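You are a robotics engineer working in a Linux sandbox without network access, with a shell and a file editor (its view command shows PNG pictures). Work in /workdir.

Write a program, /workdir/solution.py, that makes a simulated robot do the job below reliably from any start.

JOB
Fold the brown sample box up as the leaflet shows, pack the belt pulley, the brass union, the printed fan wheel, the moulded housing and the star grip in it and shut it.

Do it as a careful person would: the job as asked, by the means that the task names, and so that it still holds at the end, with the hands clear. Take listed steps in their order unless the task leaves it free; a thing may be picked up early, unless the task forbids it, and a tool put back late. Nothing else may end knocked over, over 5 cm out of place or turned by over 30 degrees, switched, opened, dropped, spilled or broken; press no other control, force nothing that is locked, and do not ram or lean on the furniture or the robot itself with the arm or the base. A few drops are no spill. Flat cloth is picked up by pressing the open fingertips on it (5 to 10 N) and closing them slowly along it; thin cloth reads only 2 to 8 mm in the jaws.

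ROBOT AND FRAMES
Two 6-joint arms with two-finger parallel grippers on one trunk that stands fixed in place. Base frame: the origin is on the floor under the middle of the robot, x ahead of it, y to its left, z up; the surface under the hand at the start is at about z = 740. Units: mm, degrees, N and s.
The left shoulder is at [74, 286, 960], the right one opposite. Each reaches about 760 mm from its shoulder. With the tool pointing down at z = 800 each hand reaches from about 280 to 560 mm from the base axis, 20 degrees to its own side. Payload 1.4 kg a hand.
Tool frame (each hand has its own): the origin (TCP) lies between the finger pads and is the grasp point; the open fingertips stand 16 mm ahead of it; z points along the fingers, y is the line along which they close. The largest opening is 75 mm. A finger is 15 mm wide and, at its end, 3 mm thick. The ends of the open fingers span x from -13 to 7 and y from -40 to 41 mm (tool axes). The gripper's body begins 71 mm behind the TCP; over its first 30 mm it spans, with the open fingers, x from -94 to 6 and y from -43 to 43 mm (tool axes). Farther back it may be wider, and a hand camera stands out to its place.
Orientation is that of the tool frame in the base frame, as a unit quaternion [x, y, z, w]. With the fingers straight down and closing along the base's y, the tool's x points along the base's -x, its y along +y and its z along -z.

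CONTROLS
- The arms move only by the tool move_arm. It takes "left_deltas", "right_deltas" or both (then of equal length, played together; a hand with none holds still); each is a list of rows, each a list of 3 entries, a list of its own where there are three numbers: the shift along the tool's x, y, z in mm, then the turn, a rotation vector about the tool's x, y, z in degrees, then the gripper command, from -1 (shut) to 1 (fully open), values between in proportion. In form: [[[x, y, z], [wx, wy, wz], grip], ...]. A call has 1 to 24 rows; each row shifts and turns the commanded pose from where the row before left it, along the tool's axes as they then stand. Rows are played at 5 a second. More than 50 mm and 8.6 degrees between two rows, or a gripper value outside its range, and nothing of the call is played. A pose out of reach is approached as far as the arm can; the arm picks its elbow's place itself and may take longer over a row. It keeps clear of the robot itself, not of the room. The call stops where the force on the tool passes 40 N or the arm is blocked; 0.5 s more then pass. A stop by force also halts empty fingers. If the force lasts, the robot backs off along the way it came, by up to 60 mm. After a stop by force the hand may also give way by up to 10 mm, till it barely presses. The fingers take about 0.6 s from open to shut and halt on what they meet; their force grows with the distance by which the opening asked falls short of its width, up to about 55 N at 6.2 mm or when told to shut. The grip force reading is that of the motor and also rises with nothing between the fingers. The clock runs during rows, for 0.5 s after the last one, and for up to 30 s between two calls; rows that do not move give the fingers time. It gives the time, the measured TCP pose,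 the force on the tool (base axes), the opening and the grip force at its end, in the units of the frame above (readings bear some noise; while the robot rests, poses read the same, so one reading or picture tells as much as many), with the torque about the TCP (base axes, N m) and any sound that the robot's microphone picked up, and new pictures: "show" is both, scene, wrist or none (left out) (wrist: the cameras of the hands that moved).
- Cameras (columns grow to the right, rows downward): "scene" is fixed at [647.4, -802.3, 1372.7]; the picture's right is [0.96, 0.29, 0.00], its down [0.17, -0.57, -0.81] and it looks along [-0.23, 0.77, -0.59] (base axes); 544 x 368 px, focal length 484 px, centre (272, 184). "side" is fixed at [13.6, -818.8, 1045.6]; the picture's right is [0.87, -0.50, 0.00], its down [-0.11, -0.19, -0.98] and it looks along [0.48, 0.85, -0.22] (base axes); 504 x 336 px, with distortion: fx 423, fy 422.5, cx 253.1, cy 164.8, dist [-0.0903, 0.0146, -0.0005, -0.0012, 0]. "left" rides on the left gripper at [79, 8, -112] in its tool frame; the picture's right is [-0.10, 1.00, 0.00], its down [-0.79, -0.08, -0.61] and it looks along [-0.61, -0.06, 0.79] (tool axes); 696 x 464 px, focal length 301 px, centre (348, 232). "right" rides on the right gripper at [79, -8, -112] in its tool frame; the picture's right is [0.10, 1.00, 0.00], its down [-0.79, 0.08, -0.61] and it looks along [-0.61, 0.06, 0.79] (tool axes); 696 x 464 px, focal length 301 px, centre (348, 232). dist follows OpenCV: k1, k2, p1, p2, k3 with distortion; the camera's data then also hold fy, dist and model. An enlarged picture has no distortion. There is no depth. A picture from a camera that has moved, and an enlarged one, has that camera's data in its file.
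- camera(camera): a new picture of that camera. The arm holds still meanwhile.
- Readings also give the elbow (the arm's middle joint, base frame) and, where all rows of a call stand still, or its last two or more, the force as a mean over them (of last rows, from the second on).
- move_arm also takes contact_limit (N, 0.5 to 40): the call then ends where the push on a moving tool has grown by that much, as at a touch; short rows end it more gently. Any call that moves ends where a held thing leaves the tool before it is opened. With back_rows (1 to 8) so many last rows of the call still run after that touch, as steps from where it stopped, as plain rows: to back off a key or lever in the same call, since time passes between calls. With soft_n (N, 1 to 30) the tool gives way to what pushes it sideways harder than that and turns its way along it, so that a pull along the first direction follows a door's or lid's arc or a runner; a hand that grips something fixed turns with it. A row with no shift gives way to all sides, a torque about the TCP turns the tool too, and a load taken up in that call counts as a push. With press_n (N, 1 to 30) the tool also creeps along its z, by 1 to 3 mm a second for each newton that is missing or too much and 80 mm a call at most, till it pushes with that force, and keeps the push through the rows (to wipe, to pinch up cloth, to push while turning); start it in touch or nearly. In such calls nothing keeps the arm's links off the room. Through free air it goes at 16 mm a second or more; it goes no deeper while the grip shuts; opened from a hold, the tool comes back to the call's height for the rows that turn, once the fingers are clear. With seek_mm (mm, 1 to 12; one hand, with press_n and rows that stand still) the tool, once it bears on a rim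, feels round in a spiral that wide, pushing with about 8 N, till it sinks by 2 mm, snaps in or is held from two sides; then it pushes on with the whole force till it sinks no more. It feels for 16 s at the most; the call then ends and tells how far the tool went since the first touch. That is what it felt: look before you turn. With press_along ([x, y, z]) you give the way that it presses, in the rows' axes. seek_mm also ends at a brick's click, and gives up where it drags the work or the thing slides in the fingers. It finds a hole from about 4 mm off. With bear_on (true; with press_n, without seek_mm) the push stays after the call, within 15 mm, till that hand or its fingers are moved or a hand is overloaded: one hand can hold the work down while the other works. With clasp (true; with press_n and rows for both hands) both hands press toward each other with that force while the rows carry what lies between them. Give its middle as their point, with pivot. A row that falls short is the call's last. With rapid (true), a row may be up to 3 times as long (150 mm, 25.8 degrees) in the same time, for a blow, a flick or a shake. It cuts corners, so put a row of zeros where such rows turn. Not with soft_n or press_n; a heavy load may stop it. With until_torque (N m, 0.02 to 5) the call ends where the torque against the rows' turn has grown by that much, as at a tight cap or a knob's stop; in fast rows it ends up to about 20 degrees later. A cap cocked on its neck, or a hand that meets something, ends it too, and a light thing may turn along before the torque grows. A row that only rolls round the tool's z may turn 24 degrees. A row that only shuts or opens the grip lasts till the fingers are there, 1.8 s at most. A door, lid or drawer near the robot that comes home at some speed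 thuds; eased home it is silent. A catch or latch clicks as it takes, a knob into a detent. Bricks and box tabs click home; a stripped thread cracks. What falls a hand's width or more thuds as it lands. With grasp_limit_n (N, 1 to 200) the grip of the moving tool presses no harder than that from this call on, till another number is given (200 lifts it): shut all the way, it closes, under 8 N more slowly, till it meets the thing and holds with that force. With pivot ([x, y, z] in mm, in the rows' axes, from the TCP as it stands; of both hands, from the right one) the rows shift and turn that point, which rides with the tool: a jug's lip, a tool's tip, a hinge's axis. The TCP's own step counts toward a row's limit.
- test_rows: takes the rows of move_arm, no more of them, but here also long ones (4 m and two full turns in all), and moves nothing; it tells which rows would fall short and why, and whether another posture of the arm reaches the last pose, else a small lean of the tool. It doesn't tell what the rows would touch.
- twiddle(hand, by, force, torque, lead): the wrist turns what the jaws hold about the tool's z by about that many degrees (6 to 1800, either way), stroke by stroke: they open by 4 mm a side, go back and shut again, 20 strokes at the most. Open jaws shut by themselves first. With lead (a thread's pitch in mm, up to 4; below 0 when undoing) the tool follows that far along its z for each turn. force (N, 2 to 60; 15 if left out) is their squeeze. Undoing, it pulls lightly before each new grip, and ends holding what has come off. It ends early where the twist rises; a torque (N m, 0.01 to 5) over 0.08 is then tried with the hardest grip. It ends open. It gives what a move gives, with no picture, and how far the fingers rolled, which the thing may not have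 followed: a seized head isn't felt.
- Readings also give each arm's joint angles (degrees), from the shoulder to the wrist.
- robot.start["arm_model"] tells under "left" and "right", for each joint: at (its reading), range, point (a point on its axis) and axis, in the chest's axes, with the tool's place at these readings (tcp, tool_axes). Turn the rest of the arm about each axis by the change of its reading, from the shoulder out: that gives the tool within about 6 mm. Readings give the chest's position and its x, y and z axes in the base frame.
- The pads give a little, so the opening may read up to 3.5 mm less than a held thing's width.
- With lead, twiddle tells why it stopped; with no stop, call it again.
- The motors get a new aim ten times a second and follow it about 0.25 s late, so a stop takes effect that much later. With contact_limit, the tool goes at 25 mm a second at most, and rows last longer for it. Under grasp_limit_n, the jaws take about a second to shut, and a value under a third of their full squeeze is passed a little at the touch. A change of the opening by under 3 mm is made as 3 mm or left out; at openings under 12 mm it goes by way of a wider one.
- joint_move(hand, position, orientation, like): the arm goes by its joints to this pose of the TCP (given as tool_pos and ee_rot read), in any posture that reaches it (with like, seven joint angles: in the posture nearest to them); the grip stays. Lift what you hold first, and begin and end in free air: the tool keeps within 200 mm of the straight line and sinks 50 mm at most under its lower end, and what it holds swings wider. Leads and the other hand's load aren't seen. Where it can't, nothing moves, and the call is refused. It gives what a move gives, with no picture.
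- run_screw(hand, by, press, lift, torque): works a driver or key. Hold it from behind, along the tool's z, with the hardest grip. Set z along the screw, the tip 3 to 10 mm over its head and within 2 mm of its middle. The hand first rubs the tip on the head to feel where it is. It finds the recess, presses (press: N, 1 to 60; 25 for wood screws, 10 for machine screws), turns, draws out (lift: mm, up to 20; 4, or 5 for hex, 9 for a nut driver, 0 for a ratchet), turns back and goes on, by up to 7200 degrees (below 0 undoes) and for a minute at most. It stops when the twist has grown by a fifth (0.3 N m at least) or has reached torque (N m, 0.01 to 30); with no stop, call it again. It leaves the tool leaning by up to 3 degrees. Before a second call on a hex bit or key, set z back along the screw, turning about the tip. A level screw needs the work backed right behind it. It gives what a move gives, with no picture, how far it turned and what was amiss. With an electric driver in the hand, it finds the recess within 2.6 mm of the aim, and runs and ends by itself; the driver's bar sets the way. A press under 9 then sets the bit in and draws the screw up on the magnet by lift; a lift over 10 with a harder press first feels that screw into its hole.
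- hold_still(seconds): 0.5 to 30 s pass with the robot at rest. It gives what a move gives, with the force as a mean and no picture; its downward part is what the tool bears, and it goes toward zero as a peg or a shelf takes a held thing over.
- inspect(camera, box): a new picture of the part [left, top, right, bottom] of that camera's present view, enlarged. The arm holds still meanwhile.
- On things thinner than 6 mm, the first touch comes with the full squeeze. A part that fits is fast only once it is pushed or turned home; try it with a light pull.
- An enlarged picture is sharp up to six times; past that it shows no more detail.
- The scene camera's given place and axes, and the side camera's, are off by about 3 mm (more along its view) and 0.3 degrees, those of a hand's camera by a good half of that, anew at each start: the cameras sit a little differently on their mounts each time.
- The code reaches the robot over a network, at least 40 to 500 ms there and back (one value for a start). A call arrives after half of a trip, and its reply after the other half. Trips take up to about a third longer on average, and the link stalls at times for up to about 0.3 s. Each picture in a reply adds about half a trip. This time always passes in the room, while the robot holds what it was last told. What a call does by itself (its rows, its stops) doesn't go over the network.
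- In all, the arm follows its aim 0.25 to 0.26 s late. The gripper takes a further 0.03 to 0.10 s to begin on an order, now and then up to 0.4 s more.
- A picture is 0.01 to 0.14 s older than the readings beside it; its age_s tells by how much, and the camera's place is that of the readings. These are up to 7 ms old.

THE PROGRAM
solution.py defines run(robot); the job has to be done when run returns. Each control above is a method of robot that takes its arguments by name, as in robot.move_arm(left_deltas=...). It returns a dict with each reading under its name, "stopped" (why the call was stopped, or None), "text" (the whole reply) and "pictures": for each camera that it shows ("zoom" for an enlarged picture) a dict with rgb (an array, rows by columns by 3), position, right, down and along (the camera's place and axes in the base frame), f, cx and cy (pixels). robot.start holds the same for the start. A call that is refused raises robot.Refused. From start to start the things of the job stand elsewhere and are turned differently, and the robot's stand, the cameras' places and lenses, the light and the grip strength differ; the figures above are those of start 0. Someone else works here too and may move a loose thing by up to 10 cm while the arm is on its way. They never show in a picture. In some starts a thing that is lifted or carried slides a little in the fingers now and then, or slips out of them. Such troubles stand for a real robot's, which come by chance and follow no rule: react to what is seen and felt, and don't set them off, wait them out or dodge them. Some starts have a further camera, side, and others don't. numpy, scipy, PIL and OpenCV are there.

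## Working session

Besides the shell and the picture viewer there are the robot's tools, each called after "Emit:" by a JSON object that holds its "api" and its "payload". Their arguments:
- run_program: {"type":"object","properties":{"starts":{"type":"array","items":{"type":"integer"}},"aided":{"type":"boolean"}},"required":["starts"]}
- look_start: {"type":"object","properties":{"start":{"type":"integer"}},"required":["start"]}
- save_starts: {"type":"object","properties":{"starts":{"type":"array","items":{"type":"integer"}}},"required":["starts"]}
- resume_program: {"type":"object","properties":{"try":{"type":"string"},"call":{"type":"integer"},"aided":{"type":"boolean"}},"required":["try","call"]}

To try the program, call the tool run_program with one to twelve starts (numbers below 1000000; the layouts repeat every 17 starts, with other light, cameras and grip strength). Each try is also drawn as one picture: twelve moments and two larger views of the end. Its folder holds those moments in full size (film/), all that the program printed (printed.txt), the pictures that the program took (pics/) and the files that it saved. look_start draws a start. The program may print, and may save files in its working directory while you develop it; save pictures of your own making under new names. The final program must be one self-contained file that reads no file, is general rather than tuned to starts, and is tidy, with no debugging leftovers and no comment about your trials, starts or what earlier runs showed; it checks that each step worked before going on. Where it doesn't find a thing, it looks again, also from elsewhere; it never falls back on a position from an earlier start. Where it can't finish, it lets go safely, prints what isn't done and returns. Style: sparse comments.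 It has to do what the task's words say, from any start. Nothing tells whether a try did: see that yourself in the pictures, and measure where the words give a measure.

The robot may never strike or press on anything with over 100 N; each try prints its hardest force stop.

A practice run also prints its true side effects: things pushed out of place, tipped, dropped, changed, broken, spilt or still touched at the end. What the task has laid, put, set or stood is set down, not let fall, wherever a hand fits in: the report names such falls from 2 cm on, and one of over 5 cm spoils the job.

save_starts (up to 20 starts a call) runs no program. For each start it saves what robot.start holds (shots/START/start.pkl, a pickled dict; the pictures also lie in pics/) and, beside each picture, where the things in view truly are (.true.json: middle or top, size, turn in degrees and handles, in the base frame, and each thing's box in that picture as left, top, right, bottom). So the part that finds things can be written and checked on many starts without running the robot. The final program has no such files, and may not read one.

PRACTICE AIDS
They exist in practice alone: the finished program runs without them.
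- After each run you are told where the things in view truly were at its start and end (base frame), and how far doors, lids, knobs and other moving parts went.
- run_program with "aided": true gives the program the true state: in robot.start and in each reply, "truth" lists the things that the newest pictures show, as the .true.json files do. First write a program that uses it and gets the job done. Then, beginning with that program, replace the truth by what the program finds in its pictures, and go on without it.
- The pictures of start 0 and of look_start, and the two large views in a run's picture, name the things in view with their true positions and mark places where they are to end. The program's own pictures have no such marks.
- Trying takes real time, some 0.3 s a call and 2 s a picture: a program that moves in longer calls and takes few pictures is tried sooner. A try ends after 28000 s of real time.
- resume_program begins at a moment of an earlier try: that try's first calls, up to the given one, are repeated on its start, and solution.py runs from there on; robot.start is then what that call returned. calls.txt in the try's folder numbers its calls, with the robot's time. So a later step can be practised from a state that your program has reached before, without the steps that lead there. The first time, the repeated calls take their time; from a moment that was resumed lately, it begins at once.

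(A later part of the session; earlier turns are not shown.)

```bash
cd /workdir; dev/lg 3 | cut -c1-200
```

```text
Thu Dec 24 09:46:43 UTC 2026
== runs/021_start16
# calibrate 0 0
# straighten 5 18
  look 8 left 205 [13.6  5.1 -0.1]
9 straight | dB 5 -5 -0 0 |
# tip left 9 33
12 in | 28 -136 1 | F 2 7 -2 w 70 | dB 5 -6 -0 0 |
13 top | 27 -75 123 | F -2 0 -1 w 70 | dB 5 -6 -0 2 | 2.1 1.5
16 set | dB 6 -8 -0 0 | 6.1 1.5
# left side 16 55
19 under | -1 137 1 | F 1 -1 -1 w 0 | dB 5 -6 -1 0 | 6.1
21 a60 | -2 129 25 | F -1 -8 1 w 0 | dB 6 -6 -1 0 | 39.6
22 a165 | 0 66 26 | F 1 -4 -9 w 0 | dB 6 -6 -1 0 | 139.0
25 rest | dB 6 -6 -1 0 | 74.5
# tip right 25 76
STOP 29 stopped in row 14 (left hand): the force on the tool passed its limit at 40 N (the readings are from after the stop); the commanded pose is now the me
29 top | 21 85 14 | F 1 -0 0 w 2 | dB 6 -29 -2 2 | -0.0 28.4
33 set | dB 16 -17 3 0 | -0.0 67.5
# right side 33 96
  look 34 right 4 [0. 0. 0.]
36 under | 17 -133 51 | F -3 1 1 w 0 | dB 14 -16 -0 0 | 0.0
38 a60 | 23 -102 99 | F 3 1 2 w 0 | dB 14 -16 -0 0 | 0.0
39 a165 | 26 -54 72 | F -0 1 -1 w 0 | dB 14 -16 -0 0 | 0.0
42 rest | dB 16 -19 -0 0 | 0.0
# left ears 42 118
  look 43 right 94 [-15.9   8.   -0.6]
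SHORT 45 left hand out of reach, approached as far as the arm can: row 5 (row 5: the arm would meet the robot's body; short by 5.0 mm and 0.0 degrees)
46 front ear | -32 89 40 | F 1 1 -1 w 0 | dB 8 -27 5 0 | 1.4 55.6
48 rest | dB 8 -27 5 0 | 1.4 55.6
50 back ear | 35 93 38 | F 2 -2 1 w 0 | dB 8 -27 5 0 | -0.2 55.5
52 rest | dB 8 -27 5 0 | -0.2 55.5
# right ears 53 147
  look 54 left 8 [0. 0. 0.]
STOP 56 stopped in row 11 (right hand): the force on the tool passed its limit at 52 N (the readings are from after the stop); the commanded pose is now the m
STOP 57 stopped in row 11 (right hand): the force on the tool passed its limit at 40 N (the readings are from after the stop); the commanded pose is now the m
57 front ear | 20 -59 8 | F -0 0 1 w 0 | dB 78 9 9 0 | 0.7 0.1
59 rest | dB 73 6 9 0 | 0.7 0.1
STOP 60 stopped in row 12 (right hand): the force on the tool passed its limit at 40 N (the readings are from after the stop); the commanded pose is now the m
62 back ear | 42 -126 3 | F -3 0 -3 w 0 | dB 144 12 26 0 | (1.0) 0.1
64 rest | dB 144 12 26 0 | 1.0 0.1
== runs/021_start4
# calibrate 0 0
# straighten 5 18
9 straight | dB -2 6 0 0 |
# tip left 9 34
12 in | 27 -135 0 | F 9 10 -3 w 70 | dB -2 6 0 0 |
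13 top | 29 -80 122 | F 2 1 -0 w 69 | dB -2 5 0 2 | 2.4 1.5
16 set | dB -2 5 1 0 | 6.5 1.5
# left side 16 58
19 under | -2 140 2 | F 1 -3 -4 w 0 | dB -3 6 1 0 | 6.5
21 a60 | -4 128 28 | F 1 -7 1 w 0 | dB -3 6 1 0 | 42.3
22 a165 | -3 66 29 | F 1 -3 -9 w 0 | dB -3 6 1 0 | 139.5
25 rest | dB -3 6 1 0 | 76.7
# tip right 25 83
STOP 29 stopped in row 13 (left hand): the force on the tool passed its limit at 42 N (the readings are from after the stop); the commanded pose is now the me
29 top | 16 89 17 | F -4 -0 0 w 2 | dB -4 -12 0 2 | -0.1 36.8
33 set | dB 8 -4 4 0 | -0.0 73.4
# right side 33 104
  look 34 left 113 [-9.9  7.6  0.2]
36 under | 21 -125 53 | F -0 0 0 w 0 | dB -1 0 1 0 | 0.0
38 a60 | 28 -96 104 | F -2 -1 2 w 0 | dB -1 0 1 0 | 0.0
39 a165 | 27 -48 77 | F 1 1 -0 w 0 | dB -1 0 1 0 | 0.0
42 rest | dB 1 -1 1 0 | 0.0
# left ears 42 129
  look 43 right 75 [-8.9  7.4 -0.2]
SHORT 45 left hand out of reach, approached as far as the arm can: row 6 (row 6: the arm would meet the robot's body; short by 9.0 mm and 0.0 degrees)
46 front ear | -31 89 31 | F 0 1 -1 w 0 | dB 22 -29 5 0 | 1.4 73.3
48 rest | dB 22 -31 6 0 | 1.4 73.3
50 back ear | 36 91 29 | F -1 2 1 w 0 | dB 19 -36 7 0 | 0.6 73.5
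52 rest | dB 22 -39 5 0 | 0.6 73.7
# right ears 53 162
  look 54 left 0 [0. 0. 0.]
  look 54 right 5 [0. 0. 0.]
STOP 56 stopped in row 11 (right hand): the force on the tool passed its limit at 54 N (the readings are from after the stop); the commanded pose is now the m
STOP 57 stopped in row 7 (right hand): the force on the tool passed its limit at 40 N (the readings are from after the stop); the commanded pose is now the me
57 front ear | -38 -67 6 | F 0 -1 1 w 0 | dB 46 -19 6 0 | 0.8 0.1
SHORT 59 right hand out of reach, approached as far as the arm can: row 11 (row 11: the arm would meet the robot's body; short by 9.0 mm and 0.0 degrees)
59 rest | dB 45 -21 6 0 | 0.8 0.1
STOP 60 stopped in row 9 (right hand): the force on the tool passed its limit at 40 N (the readings are from after the stop); the commanded pose is now the me
STOP 61 stopped in row 19 (right hand): the arm was blocked (hand on something outside); the commanded pose is now the measured one
61 back ear | -66 -110 11 | F -2 -1 1 w 0 | dB 61 -16 7 0 | (1.2) 0.1
63 rest | dB 63 -16 7 0 | 1.1 0.1
== runs/021_start9
# calibrate 0 0
# straighten 5 17
  look 8 left 206 [-32.2   3.2  -0. ]
9 straight | dB 6 4 -0 0 |
# tip left 9 33
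12 in | 27 -136 1 | F 3 8 -2 w 70 | dB 7 5 -0 0 |
13 top | 39 -71 124 | F 3 3 2 w 70 | dB 7 4 -0 2 | 2.0 1.2
16 set | dB 7 4 -0 0 | 3.7 1.2
# left side 16 55
19 under | 0 143 2 | F -1 -3 -3 w 0 | dB 7 4 -0 0 | 3.7
21 a60 | -2 132 22 | F 3 -7 3 w 0 | dB 7 4 -0 0 | 31.7
22 a165 | -1 68 25 | F 2 -4 -9 w 0 | dB 7 4 -0 0 | 137.8
25 rest | dB 7 4 -0 0 | 74.4
# tip right 25 78
STOP 29 stopped in row 16 (left hand): the force on the tool passed its limit at 40 N (the readings are from after the stop); the commanded pose is now the me
29 top | 28 87 15 | F -3 -2 0 w 2 | dB 17 -16 -0 3 | -0.1 19.6
33 set | dB 20 -7 -0 0 | -0.0 58.6
# right side 33 99
  look 34 left 110 [-10.8   8.2   0.1]
36 under | 32 -119 50 | F 0 -1 -1 w 0 | dB 15 -5 0 0 | 0.3
38 a60 | 38 -87 103 | F -1 0 1 w 0 | dB 15 -5 0 0 | 0.3
39 a165 | 34 -42 73 | F 2 2 -1 w 0 | dB 15 -5 0 0 | 0.3
42 rest | dB 17 -7 0 0 | 0.3
# left ears 42 121
  look 43 right 93 [-13.5   5.4  -1.1]
46 front ear | -34 96 17 | F 2 -1 -0 w 0 | dB 38 -37 3 0 | 1.3 52.7
48 rest | dB 38 -38 3 0 | 1.3 52.7
50 back ear | 32 96 14 | F -5 2 1 w 0 | dB 33 -46 5 0 | 0.7 53.0
52 rest | dB 36 -49 3 0 | 0.7 53.0
# right ears 53 152
  look 54 left 0 [0. 0. 0.]
  look 54 right 5 [0. 0. 0.]
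STOP 56 stopped in row 10 (right hand): the force on the tool passed its limit at 56 N (the readings are from after the stop); the commanded pose is now the m
STOP 57 stopped in row 6 (right hand): the force on the tool passed its limit at 40 N (the readings are from after the stop); the commanded pose is now the me
57 front ear | -36 -67 7 | F -0 0 -0 w 0 | dB 49 -32 2 0 | 0.1 0.3
SHORT 59 right hand out of reach, approached as far as the arm can: row 10 (row 10: the arm would meet the robot's body; short by 15.0 mm and 0.0 degrees)
59 rest | dB 48 -32 3 0 | 0.1 0.3
STOP 60 stopped in row 9 (right hand): the force on the tool passed its limit at 40 N (the readings are from after the stop); the commanded pose is now the me
STOP 61 stopped in row 13 (right hand): the force on the tool passed its limit at 40 N (the readings are from after the stop); the commanded pose is now the m
61 back ear | 37 -93 4 | F -2 -1 -0 w 0 | dB 125 -6 10 0 | 0.9 0.3
63 rest | dB 125 -7 10 0 | 0.9 0.3
```

```bash
cd /workdir; ls; wc -l src/*.py dev/*
```

```text
dev
pics
runs
shots
solution.py
src
start0
tmp
  144 src/a_geom.py
   72 src/b_model.py
  201 src/c_see.py
  108 src/d_move.py
  206 src/f_job.py
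   13 dev/b
   94 dev/base.py
   21 dev/e1.py
   21 dev/e2.py
   32 dev/e3.py
   52 dev/e4.py
   46 dev/e5.py
   43 dev/e6.py
   24 dev/fake.py
    2 dev/lg
    2 dev/mk.sh
   30 dev/quick.py
   19 dev/r1.py
   49 dev/rig.py
   11 dev/sheet.py
   62 dev/x.py
   67 dev/y.py
 1319 total
```

```bash
cd /workdir; cat src/a_geom.py src/b_model.py
```

```text
"""Folds the mailer box, packs the five parts and shuts the lid."""
import cv2
import numpy as np
from scipy.spatial.transform import Rotation

A = np.array
SIGN = {'left': 1, 'right': -1}
OTHER = {'left': 'right', 'right': 'left'}
X, Y, Z = np.eye(3)


class Failed(Exception):
    pass


def pose(R=None, p=(0, 0, 0)):
    M = np.eye(4)
    if R is not None:
        M[:3, :3] = R
    M[:3, 3] = p
    return M


def unit(v):
    return A(v, float) / np.linalg.norm(v)


def rot(axis, deg):
    x, y, z = unit(axis)
    K = A([[0, -z, y], [z, 0, -x], [-y, x, 0]])
    return np.eye(3) + sin(deg) * K + (1 - cos(deg)) * K @ K


def sin(deg):
    return np.sin(np.radians(deg))


def cos(deg):
    return np.cos(np.radians(deg))


def inv(M):
    return pose(M[:3, :3].T, -M[:3, :3].T @ M[:3, 3])


def at(M, P):
    return A(P, float) @ M[:3, :3].T + M[:3, 3]


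def turn_of(M):
    return Rotation.from_matrix(M[:3, :3]).as_rotvec(degrees=True)


def twist(d):
    return pose(Rotation.from_rotvec(d[3:6], degrees=True).as_matrix(), d[:3])


def about(axis, deg, p):
    R = rot(axis, deg)
    return pose(R, p - R @ A(p, float))


def blend(M0, M1, t, pt):
    R = M0[:3, :3] @ Rotation.from_rotvec(turn_of(inv(M0) @ M1) * t, degrees=True).as_matrix()
    return pose(R, at(M0, pt) * (1 - t) + at(M1, pt) * t - R @ pt)


def lean(azimuth, dip):
    return A([cos(azimuth) * cos(dip), sin(azimuth) * cos(dip), -sin(dip)])


TIP = A([0, 0, 16.])


def hand(p, z, x, pt=TIP):
    """Tool pose with its point pt at p, the fingers along z and the camera toward x."""
    z = unit(z)
    x = unit(x - z * np.dot(x, z))
    R = np.stack([x, np.cross(z, x), z], 1)
    return pose(R, p - R @ A(pt, float))


def finger_points(width=0):
    """Points on the long edges of both fingers."""
    z = np.arange(16, -56, -1.)
    back, thick = (np.interp(-z, [-16, -13, 12, 32, 52], v) for v in ([-4, -9, -33, -52, -98], [2, 2.5, 6, 14, 22]))
    front = np.interp(-z, [-16, -13], [3, 5])
    return np.vstack([np.c_[x, s * (width / 2 + y), z] for x in (back, front) for y in (0 * z, thick) for s in (1, -1)])


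# ---------------------------------------------------------------- arm

STIFF = np.radians([80, 80, 80, 10, 10, 10])
FRICTION = A([.1, .35, .22, .22, .26, .2])
FLEX = A([0, .034, .067, .45, .7, 0])
MASSES = [(0, [0, 0, 0]), (1.4, [0, 0, 132]), (1, [-50, 0, 125]), (.45, [0, 0, 50]), (.4, [0, 0, 20]), (.75, [3, 0, 70])]


def chain(k, q):
    s = SIGN[k]
    axes = [-s * Z, Y, Y, Y, -s * X, -s * Z]
    steps = [(60, 300 * s, 960), (20, 0, 0), (0, 0, 264), (-60, 0, 245), (0, 0, 74), (0, 0, 0)]
    M, joints = np.eye(4), []
    for axis, step, a in zip(axes, steps, q - A([0, 0, 0, 0, 90, 0])):
        M = M @ pose(rot(axis, a), step)
        joints.append((M[:3, :3] @ axis, M))
    return joints, M @ pose(None, (44, 0, 166.3))


def fk(k, q):
    return chain(k, q)[1]


def ik(k, M):
    """Joint angles and the reach to spare."""
    s = SIGN[k]
    z, x = M[:3, 2], M[:3, 0]
    W = at(M, [-44, 0, -166.3]) - [60, 300 * s, 960]
    az = np.arctan2(W[1], W[0])
    r = A([np.cos(az), np.sin(az), 0])
    pitch = np.arctan2(z @ r, z[2]) % (2 * np.pi)
    side = np.arcsin(np.clip(z @ np.cross(Z, r), -1, 1))
    a, b = np.hypot(W[0], W[1]) - 20 - 74 * np.sin(pitch), W[2] - 74 * np.cos(pitch)
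    d = np.hypot(a, b)
    e = np.arccos(np.clip((d * d - 264 ** 2 - 252.2 ** 2) / (2 * 264 * 252.2), -1, 1))
    q2 = np.arctan2(a, b) - np.arctan2(252.2 * np.sin(e), 264 + 252.2 * np.cos(e))
    x0 = r * np.cos(pitch) - Z * np.sin(pitch)
    roll = np.arctan2(np.cross(x0, x) @ z, x0 @ x)
    q = np.degrees([-s * az, q2, e, pitch - q2 - e, s * side, -s * roll])
    return q + [0, 0, 13.76, -13.76, 90, 0], 516.2 - d


def room(k, M):
    """How far a pose lies inside the arm's limits, roughly in degrees."""
    q, spare = ik(k, M)
    return min(spare / 2, 88 - abs(q[3]), q[4] - 2, 178 - q[4], 118 - abs(q[5]))


def sag(k, q):
    joints = chain(k, q)[0]
    loads = [(m, at(M, c)) for (m, c), (_, M) in zip(MASSES, joints)]
    torque = [sum(m * (p - M[:3, 3]) for m, p in loads[i:]) @ np.cross(axis, Z) * .00981
              for i, (axis, M) in enumerate(joints)]
    return FLEX * torque


# ---------------------------------------------------------------- box
# Box frame: x from the front wall to the lid, y to the left, origin under the middle of the floor.

def mirrored(half):
    return half + [(u, -v) for u, v in half[::-1]]


def panels():
    """name: (parent, outline when flat); the outline's closing edge is the crease."""
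    P = {'floor': (None, mirrored([(-69, 91.3), (69, 91.3)])),
         'front': ('floor', mirrored([(-69, 92.7), (-114.5, 92.7)])),
         'top': ('front', mirrored([(-114.5, 88.8), (-121.3, 88.8)])),
         'inner': ('top', mirrored([(-121.3, 89.1), (-163.9, 85.7), (-163.9, 67.5), (-166.9, 65.5),
                                    (-166.9, 34), (-163.9, 32)])),
         'back': ('floor', mirrored([(69, 92.4), (114.5, 92.4)])),
         'lid': ('back', mirrored([(114.5, 87.5), (242, 87.5)])),
         'tuck': ('lid', mirrored([(242, 82.9), (280.4, 71.4)]))}
    half = {'side': ('floor', [(-66.3, 91.3), (-66.3, 136.9), (66.3, 136.9), (66.3, 91.3)]),
            'front ear': ('side', [(-66.3, 94.4), (-124.3, 94.4), (-124.3, 124.9), (-104, 134.9), (-66.3, 134.9)]),
            'back ear': ('side', [(66.3, 94.4), (119.3, 94.4), (119.3, 124.8), (100, 134.9), (66.3, 134.9)]),
            'wing': ('lid', [(121.3, 86), (123, 94.5), (127.5, 101.5), (135, 108.7), (147, 116.8), (162, 124.4),
                             (223, 124.4), (237.3, 86)])}
    for k, s in SIGN.items():
        for name, (parent, points) in half.items():
            P[f'{k} {name}'] = (f'{k} side' if parent == 'side' else parent, [(u, s * v) for u, v in points])
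    return {n: (parent, A([(u, v, HALF_CARD) for u, v in points])) for n, (parent, points) in P.items()}


HALF_CARD = 1.4
PANELS = panels()
FLAPS = list(PANELS)[1:]
CREASES = {}
for _name in FLAPS:
    _rim = PANELS[_name][1]
    _axis = unit(_rim[-1] - _rim[0])
    CREASES[_name] = (_axis * np.sign(np.cross(_axis, _rim.mean(0) - _rim[0])[2]), _rim[0])


def folded(angles):
    """Each panel's move away from its flat place."""
    F = {'floor': np.eye(4)}
    for n in FLAPS:
        F[n] = F[PANELS[n][0]] @ about(CREASES[n][0], angles[n], CREASES[n][1])
    return F


def flap_frame(name, angles):
    """Origin in the middle of the crease, x toward the free edge, z the way it folds."""
    axis, rim = CREASES[name][0], PANELS[name][1]
    return folded(angles)[name] @ pose(np.stack([np.cross(Z, axis), -axis, Z], 1), (rim[0] + rim[-1]) / 2)


def rim_points():
    rows = []
    for i, name in enumerate(FLAPS):
        rim = PANELS[name][1]
        spin = np.sign(np.cross(rim, np.roll(rim, -1, 0))[:, 2].sum())
        for j, (a, b) in enumerate(zip(rim, np.roll(rim, -1, 0))):
            crease = j == len(rim) - 1
            shared = any(PANELS[c][0] == name and abs(np.cross(CREASES[c][0], [a, b] - CREASES[c][1])).max() < 2
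                         for c in FLAPS)
            length = np.linalg.norm(b - a)
            if length > 8 and not shared:
                d = (b - a) / length
                rows += [(a + d * t, d, spin * np.cross(d, Z), i, crease)
                         for t in np.linspace(2.5, length - 2.5, max(2, int(length / 4)))]
    return [A(column) for column in zip(*rows)]


RIM, RIM_ALONG, RIM_OUT, RIM_FLAP, RIM_CREASE = rim_points()
```

```bash
cd /workdir; cat src/c_see.py src/d_move.py
```

```text
# ---------------------------------------------------------------- seeing

def project(pic, P):
    return P[..., :2] / np.maximum(P[..., 2:], 5) * pic['f'] + [pic['cx'] - .5, pic['cy'] - .5]


def sample(image, m):
    m = m.astype(np.float32)
    return cv2.remap(image, m[..., 0], m[..., 1], cv2.INTER_LINEAR, borderValue=np.nan)


def fingertip(pic, guess):
    """The pixel where a finger's outline has narrowed to 8 px."""
    u, v = np.round(guess).astype(int)
    patch = pic['rgb'][v - 16:v + 16, u - 20:u + 21].mean(2)
    lo, hi = np.percentile(patch, [4, 70])
    dark = cv2.resize(patch, None, fx=4, fy=4) < (lo + hi) / 2
    width = dark.sum(1) / 4
    i = np.argmax(width >= 8)
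    if hi < 2 * lo + 20 or width[:8].any() or not 0 < i < 110:
        return None
    rows = np.arange(i - 4, i + 5)
    column = np.nonzero(dark[rows])[1].mean()
    row = np.polyval(np.polyfit(width[rows], rows, 1), 8)
    return A([u - 20, v - 16]) + (A([column, row]) - 1.5) / 4


class View:
    """One hand camera picture with the joint angles at which it was taken."""

    def __init__(self, k, pic, tool, q):
        self.k, self.pic, self.q = k, pic, q
        self.mount = inv(tool) @ hand(pic['position'], pic['along'], pic['right'], (0, 0, 0))
        self.rgb = cv2.GaussianBlur(pic['rgb'].astype(np.float32), (0, 0), .6)
        self.light = self.rgb.mean(2)
        self.red = self.rgb[..., 0] - self.rgb[..., 1]
        self.tint = self.red / (self.light + 10)

    def silhouette(self, C, F, scale=1):
        h, w = self.light.shape
        mask = np.zeros((h // scale, w // scale), np.uint8)
        for name, (_, rim) in PANELS.items():
            P = at(C @ F[name], rim)
            if P[:, 2].max() > 20:
                m = (project(self.pic, P) + .5) / scale - .5
                cv2.fillPoly(mask, [np.round(np.clip(m, -2e4, 2e4) * 8).astype(np.int32)], 1, shift=3)
        return mask


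class World:
    """Kalman filter over both arms' errors (base, joints, camera mount), the box's pose and its creases."""
    ARM = {'left': 0, 'right': 18}
    BOX = 36
    FLAP = {name: 42 + i for i, name in enumerate(FLAPS)}

    def __init__(self, table):
        arm = [8, 5, 1.5, .2, .4, .01, .8, .5, .6, 2.5, 2.5, 2.5, 1.2, 1.2, 3, .15, .15, .15]
        self.x = np.zeros(42 + len(FLAPS))
        for k, i in self.ARM.items():
            self.x[i:i + 9] = [-2, 0, -.4, .17 * SIGN[k], -.95, 0, 0, .5, -.25]
        self.x[self.BOX + 2] = table
        self.P = np.diag(A(arm * 2 + [30, 30, .3, .01, .01, 10] + [.05] * len(FLAPS)) ** 2)
        self.last = {}

    def base(self, k, x):
        origin = pose(None, (60, 300 * SIGN[k], 960))
        return origin @ twist(x[self.ARM[k]:]) @ inv(origin)

    def tool(self, k, q, x=None):
        x = self.x if x is None else x
        i = self.ARM[k]
        return self.base(k, x) @ fk(k, q + x[i + 6:i + 12])

    def joints(self, k, M):
        i = self.ARM[k]
        q = ik(k, inv(self.base(k, self.x)) @ M)[0] - self.x[i + 6:i + 12]
        return q - sag(k, q)

    def camera(self, view, x=None):
        x = self.x if x is None else x
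        return self.tool(view.k, view.q, x) @ view.mount @ twist(x[self.ARM[view.k] + 12:])

    def box(self, x=None):
        b = (self.x if x is None else x)[self.BOX:]
        return pose(rot(Z, b[5]) @ rot(Y, b[4]) @ rot(X, b[3]), b[:3])

    def angles(self, x=None):
        return dict(zip(FLAPS, (self.x if x is None else x)[42:]))

    def angle(self, name):
        return self.x[self.FLAP[name]]

    def reset(self, i, value, spread):
        self.x[i] = value
        self.P[i], self.P[:, i] = 0, 0
        self.P[i, i] = spread ** 2

    def expect(self, name, value, spread):
        self.reset(self.FLAP[name], value, spread)

    def place(self, B):
        self.x[self.BOX:self.BOX + 2] = B[:2, 3]
        self.x[self.BOX + 5] = np.degrees(np.arctan2(B[1, 0], B[0, 0]))

    def loosen(self, mm, deg):
        for j, spread in ((0, mm), (1, mm), (5, deg)):
            self.P[self.BOX + j, self.BOX + j] += spread ** 2

    def fit_mount(self, view):
        s, i = SIGN[view.k], self.ARM[view.k] + 12
        for mark in ([5, -38.9 * s, 14], [5.05, 39.4 * s, 14]):
            def pixel(d):
                return project(view.pic, at(inv(view.mount @ twist(d)), mark))
            d = self.x[i:i + 6]
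            seen = fingertip(view.pic, pixel(d))
            if seen is not None:
                H = np.zeros((2, len(self.x)))
                H[:, i:i + 6] = A([pixel(d + e * .01) - pixel(d) for e in np.eye(6)]).T / .01
                S, miss = H @ self.P @ H.T + np.eye(2) * .3, seen - pixel(d)
                if miss @ np.linalg.solve(S, miss) < 14:
                    K = self.P @ H.T @ np.linalg.inv(S)
                    self.x, self.P = self.x + K @ miss, self.P - K @ H @ self.P

    def outline(self, view, x):
        """Points on the box's outline: pixels, outward normals, and how they move with x and with camera play."""
        def seen_from(y):
            return inv(self.camera(view, y)) @ self.box(y)
        C, F = seen_from(x), folded(self.angles(x))
        M = A([C @ F[n] for n in FLAPS])[RIM_FLAP]
        R = M[:, :3, :3]
        P, along, out = (np.einsum('nij,nj->ni', R, v) for v in (RIM, RIM_ALONG, RIM_OUT))
        P += M[:, :3, 3]
        across = np.cross(P, along)
        across /= np.linalg.norm(across, axis=1)[:, None]
        across *= np.sign((across * out).sum(1))[:, None]
        rise = abs((across * R[:, :, 2]).sum(1))
        P += across * (HALF_CARD * np.where(RIM_CREASE, 1, rise * np.where((P * out).sum(1) < 0, .2, 1)))[:, None]
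        m = project(view.pic, P)
        normal = across[:, :2] / np.linalg.norm(across[:, :2], axis=1)[:, None]
        mask = view.silhouette(C, F).astype(np.float32)
        px = view.pic['f'] / np.maximum(P[:, 2], 5)
        beyond = sample(mask, m[:, None] + normal[:, None] * (A([2, 4])[None] + .6 * px[:, None])[..., None])
        keep = (P[:, 2] > 25) & (beyond.sum(1) == 0)
        P, m, normal, px, flap = P[keep], m[keep], normal[keep], px[keep], RIM_FLAP[keep]
        grad = np.c_[normal, -(normal * P[:, :2]).sum(1) / P[:, 2]] * px[:, None]
        play = np.c_[grad, np.radians(np.cross(P, grad))]
        J = np.zeros((len(P), len(x)))
        for j in [*range(self.ARM[view.k], self.ARM[view.k] + 18), *range(self.BOX, self.BOX + 6)]:
            D = seen_from(x + np.eye(len(x))[j] * .01) @ inv(C)
            J[:, j] = play @ np.r_[D[:3, 3], turn_of(D)] / .01
        for i, name in enumerate(FLAPS):
            rows = flap == i
            while name != 'floor':
                axis, point = (C @ F[name])[:3, :3] @ CREASES[name][0], at(C @ F[name], CREASES[name][1])
                J[rows, self.FLAP[name]] = play[rows] @ np.r_[np.radians(np.cross(point, axis)), axis]
                name = PANELS[name][0]
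        return m, normal, px, np.c_[J, play], flap

    @staticmethod
    def edges(view, m, normal, reach):
        """How far along each normal the picture turns from card to table."""
        ts = np.arange(-reach.max() - 3, reach.max() + 3.1, .5)
        S = m[:, None] + normal[:, None] * ts[None, :, None]
        tint, red = sample(view.tint, S), sample(view.red, S)
        fall = np.nan_to_num(red[:, 4:-8] - red[:, 8:-4])
        far = abs(ts[6:-6]) / reach[:, None]
        score = np.where((tint[:, :-12] > .05) & (tint[:, 12:] < -.1) & (far <= 1), fall * (1 - .3 * far), 0)
        k = score.argmax(1)
        window = red[np.arange(len(k))[:, None], k[:, None] + np.arange(13)]
        share = np.clip((window - window[:, -1:]) / (window[:, :1] - window[:, -1:] + 1e-6), 0, 1)
        return np.nan_to_num(ts[k] + .5 * (share.sum(1) - .5)), score.max(1) > 4

    def update(self, view):
        """Fits the outline; returns how many points agree on each flap."""
        i, n = self.ARM[view.k] + 6, len(self.x)
        moved = np.minimum(abs(view.q - self.last.get(view.k, view.q)), 60)
        self.P[range(i, i + 6), range(i, i + 6)] += A([.03, .03, .03, .08, .08, .08]) ** 2 * moved / 30
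        self.last[view.k] = view.q
        prior = np.zeros((n + 6, n + 6))
        prior[:n, :n], prior[n:, n:] = self.P, np.diag(A([.3, .3, .3, .05, .05, .05]) ** 2)
        know, d, P, good = np.linalg.inv(prior), np.zeros(n + 6), prior, A([], int)
        for shrink in (1, .6, .35, .2, .1, .05, 0, 0):
            m, normal, px, J, flap = self.outline(view, self.x + d[:n])
            if len(m) < 10:
                break
            shift = J[:, n:] @ d[n:]
            reach = np.clip(3 * np.sqrt((J @ (shrink ** 2 * prior + (shrink < 1) * P) * J).sum(1)), 3, 45)
            off, found = self.edges(view, m + normal * shift[:, None], normal, reach)
            noise, step = .4 + (.45 * px) ** 2, np.zeros(n + 6)
            for soft in (reach / 2, reach / 4, reach / 6):
                miss = off - J @ step
                w = found / noise / (1 + (miss / np.maximum(soft, .5 + .15 * px)) ** 2) ** 2
                P = np.linalg.inv(know + J.T @ (J * w[:, None]))
                step = P @ (J.T @ (w * off) - know @ d)
            d += step
            good = flap[found & (abs(off - J @ step) < .8 + .4 * px)]
        if len(good) >= 12:
            self.x, self.P = self.x + d[:n], (P + P.T)[:n, :n] / 2
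        return dict(zip(FLAPS, np.bincount(good, minlength=len(FLAPS))))


# ---------------------------------------------------------------- moving

class Way:
    """A true tool pose to pass, with the push (at the tool point pt) and the twist to be exerted there."""

    def __init__(self, M, width=None, push=(0, 0, 0), pt=TIP, torque=(0, 0, 0), speed=30, swing=False):
        self.M, self.width, self.speed, self.swing = M, width, speed, swing
        self.push, self.pt, self.torque = A(push, float), A(pt, float), A(torque, float)

    def but(self, **changes):
        return Way(**{**vars(self), **changes})

    def moved(self, D, **changes):
        return self.but(M=D @ self.M, **changes)

    def shifted(self, d, **changes):
        return self.moved(pose(None, d), **changes)

    def seen_from(self, B):
        return self.moved(B, push=B[:3, :3] @ self.push, torque=B[:3, :3] @ self.torque)

    def load(self, k, q):
        joints, M = chain(k, q)
        p = at(M, self.pt)
        return A([axis @ (np.cross(p - J[:3, 3], self.push) / 1000 + self.torque) for axis, J in joints])


class Hands:
    def __init__(self, robot, world):
        self.robot, self.world, self.reply = robot, world, robot.start
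        self.sent = {k: self.reading(k) for k in SIGN}
        self.width = {k: self.reply[k + '_width'] for k in SIGN}
        self.drift = {k: np.zeros(6) for k in SIGN}
        self.aim = {k: ik(k, self.sent[k])[0] for k in SIGN}
        self.load = {k: np.zeros(6) for k in SIGN}

    def reading(self, k):
        return pose(Rotation.from_quat(self.reply[k + '_ee_rot']).as_matrix(), self.reply[k + '_tool_pos'])

    def joints(self, k):
        q = ik(k, self.reading(k))[0]
        return q + sag(k, q) + .08 * (q - ik(k, self.sent[k])[0]) - [.1 * self.drift[k][0], 0, 0, 0, 0, 0]

    def where(self, k):
        return self.world.tool(k, self.joints(k))

    def bearing(self, k):
        """The force that the hand exerts."""
        return -A(self.reply[k + '_ft_force'])

    def view(self, k):
        pic = self.reply['pictures'].get(k) or self.robot.camera(camera=k)['pictures'][k]
        return View(k, pic, self.reading(k), self.joints(k))

    def leg(self, k, way):
        """The way from the present aim as a function of 0..1, and the rows it needs."""
        q0, q1, load0 = self.aim[k], self.world.joints(k, way.M), self.load[k]
        M0, M1, load1 = fk(k, q0), fk(k, q1), way.load(k, q1)

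        def point(t):
            q = q0 + (q1 - q0) * t if way.swing else ik(k, blend(M0, M1, t, way.pt))[0]
            return q, load0 + (load1 - load0) * t
        marks = [fk(k, q + load / STIFF) for q, load in map(point, np.linspace(0, 1, 7))]
        steps = [inv(a) @ b for a, b in zip(marks, marks[1:])]
        need = 6 * max(max(np.linalg.norm(D[:3, 3]) / way.speed,
                           np.linalg.norm(turn_of(D)) / min(7.2, 1.5 + way.speed / 3)) for D in steps)
        return point, max(1, int(np.ceil(need)))

    def move(self, plan, rest=0, look=False, **options):
        """plan: for each hand a list of ways, played leg by leg together. False if the arm was stopped."""
        plan = {k: ways if isinstance(ways, list) else [ways] for k, ways in plan.items()}
        rows = {k: [] for k in plan}
        for i in range(max(map(len, plan.values()))):
            ways = {k: ways[min(i, len(ways) - 1)] for k, ways in plan.items()}
            legs = {k: self.leg(k, way) for k, way in ways.items()}
            n = max(need for _, need in legs.values())
            for k, way in ways.items():
                self.width[k] = self.width[k] if way.width is None else way.width
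                for j in range(n):
                    q, self.load[k] = legs[k][0]((j + 1) / n)
                    self.drift[k] = np.clip(self.drift[k] + (q - self.aim[k]) / .3, -1, 1)
                    self.aim[k] = q
                    rows[k].append((fk(k, q + 1.08 * self.load[k] / STIFF + FRICTION * self.drift[k]), self.width[k]))
        return self.play({k: r + r[-1:] * (3 if look else rest) for k, r in rows.items()}, look, **options)

    def play(self, rows, look, **options):
        total = max(map(len, rows.values()))
        for i in range(0, total, 24):
            call = dict(options)
            for k in rows:
                call[k + '_deltas'] = []
                for M, width in rows[k][i:i + 24]:
                    D = inv(self.sent[k]) @ M
                    d = np.r_[D[:3, 3], turn_of(D)]
                    d /= max(1, np.linalg.norm(d[:3]) / 49, np.linalg.norm(d[3:]) / 8.5)
                    self.sent[k] = self.sent[k] @ twist(d)
                    call[k + '_deltas'].append([d[:3].tolist(), d[3:].tolist(), float(np.clip(width / 37.5 - 1, -1, 1))])
            if look and i + 24 >= total:
                call['show'] = 'wrist'
            self.reply = self.robot.move_arm(**call)
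            if self.reply['stopped']:
                for k in rows:
                    self.sent[k], self.load[k] = self.reading(k), np.zeros(6)
                    self.aim[k] = ik(k, self.sent[k])[0]
                return False
        return True
```

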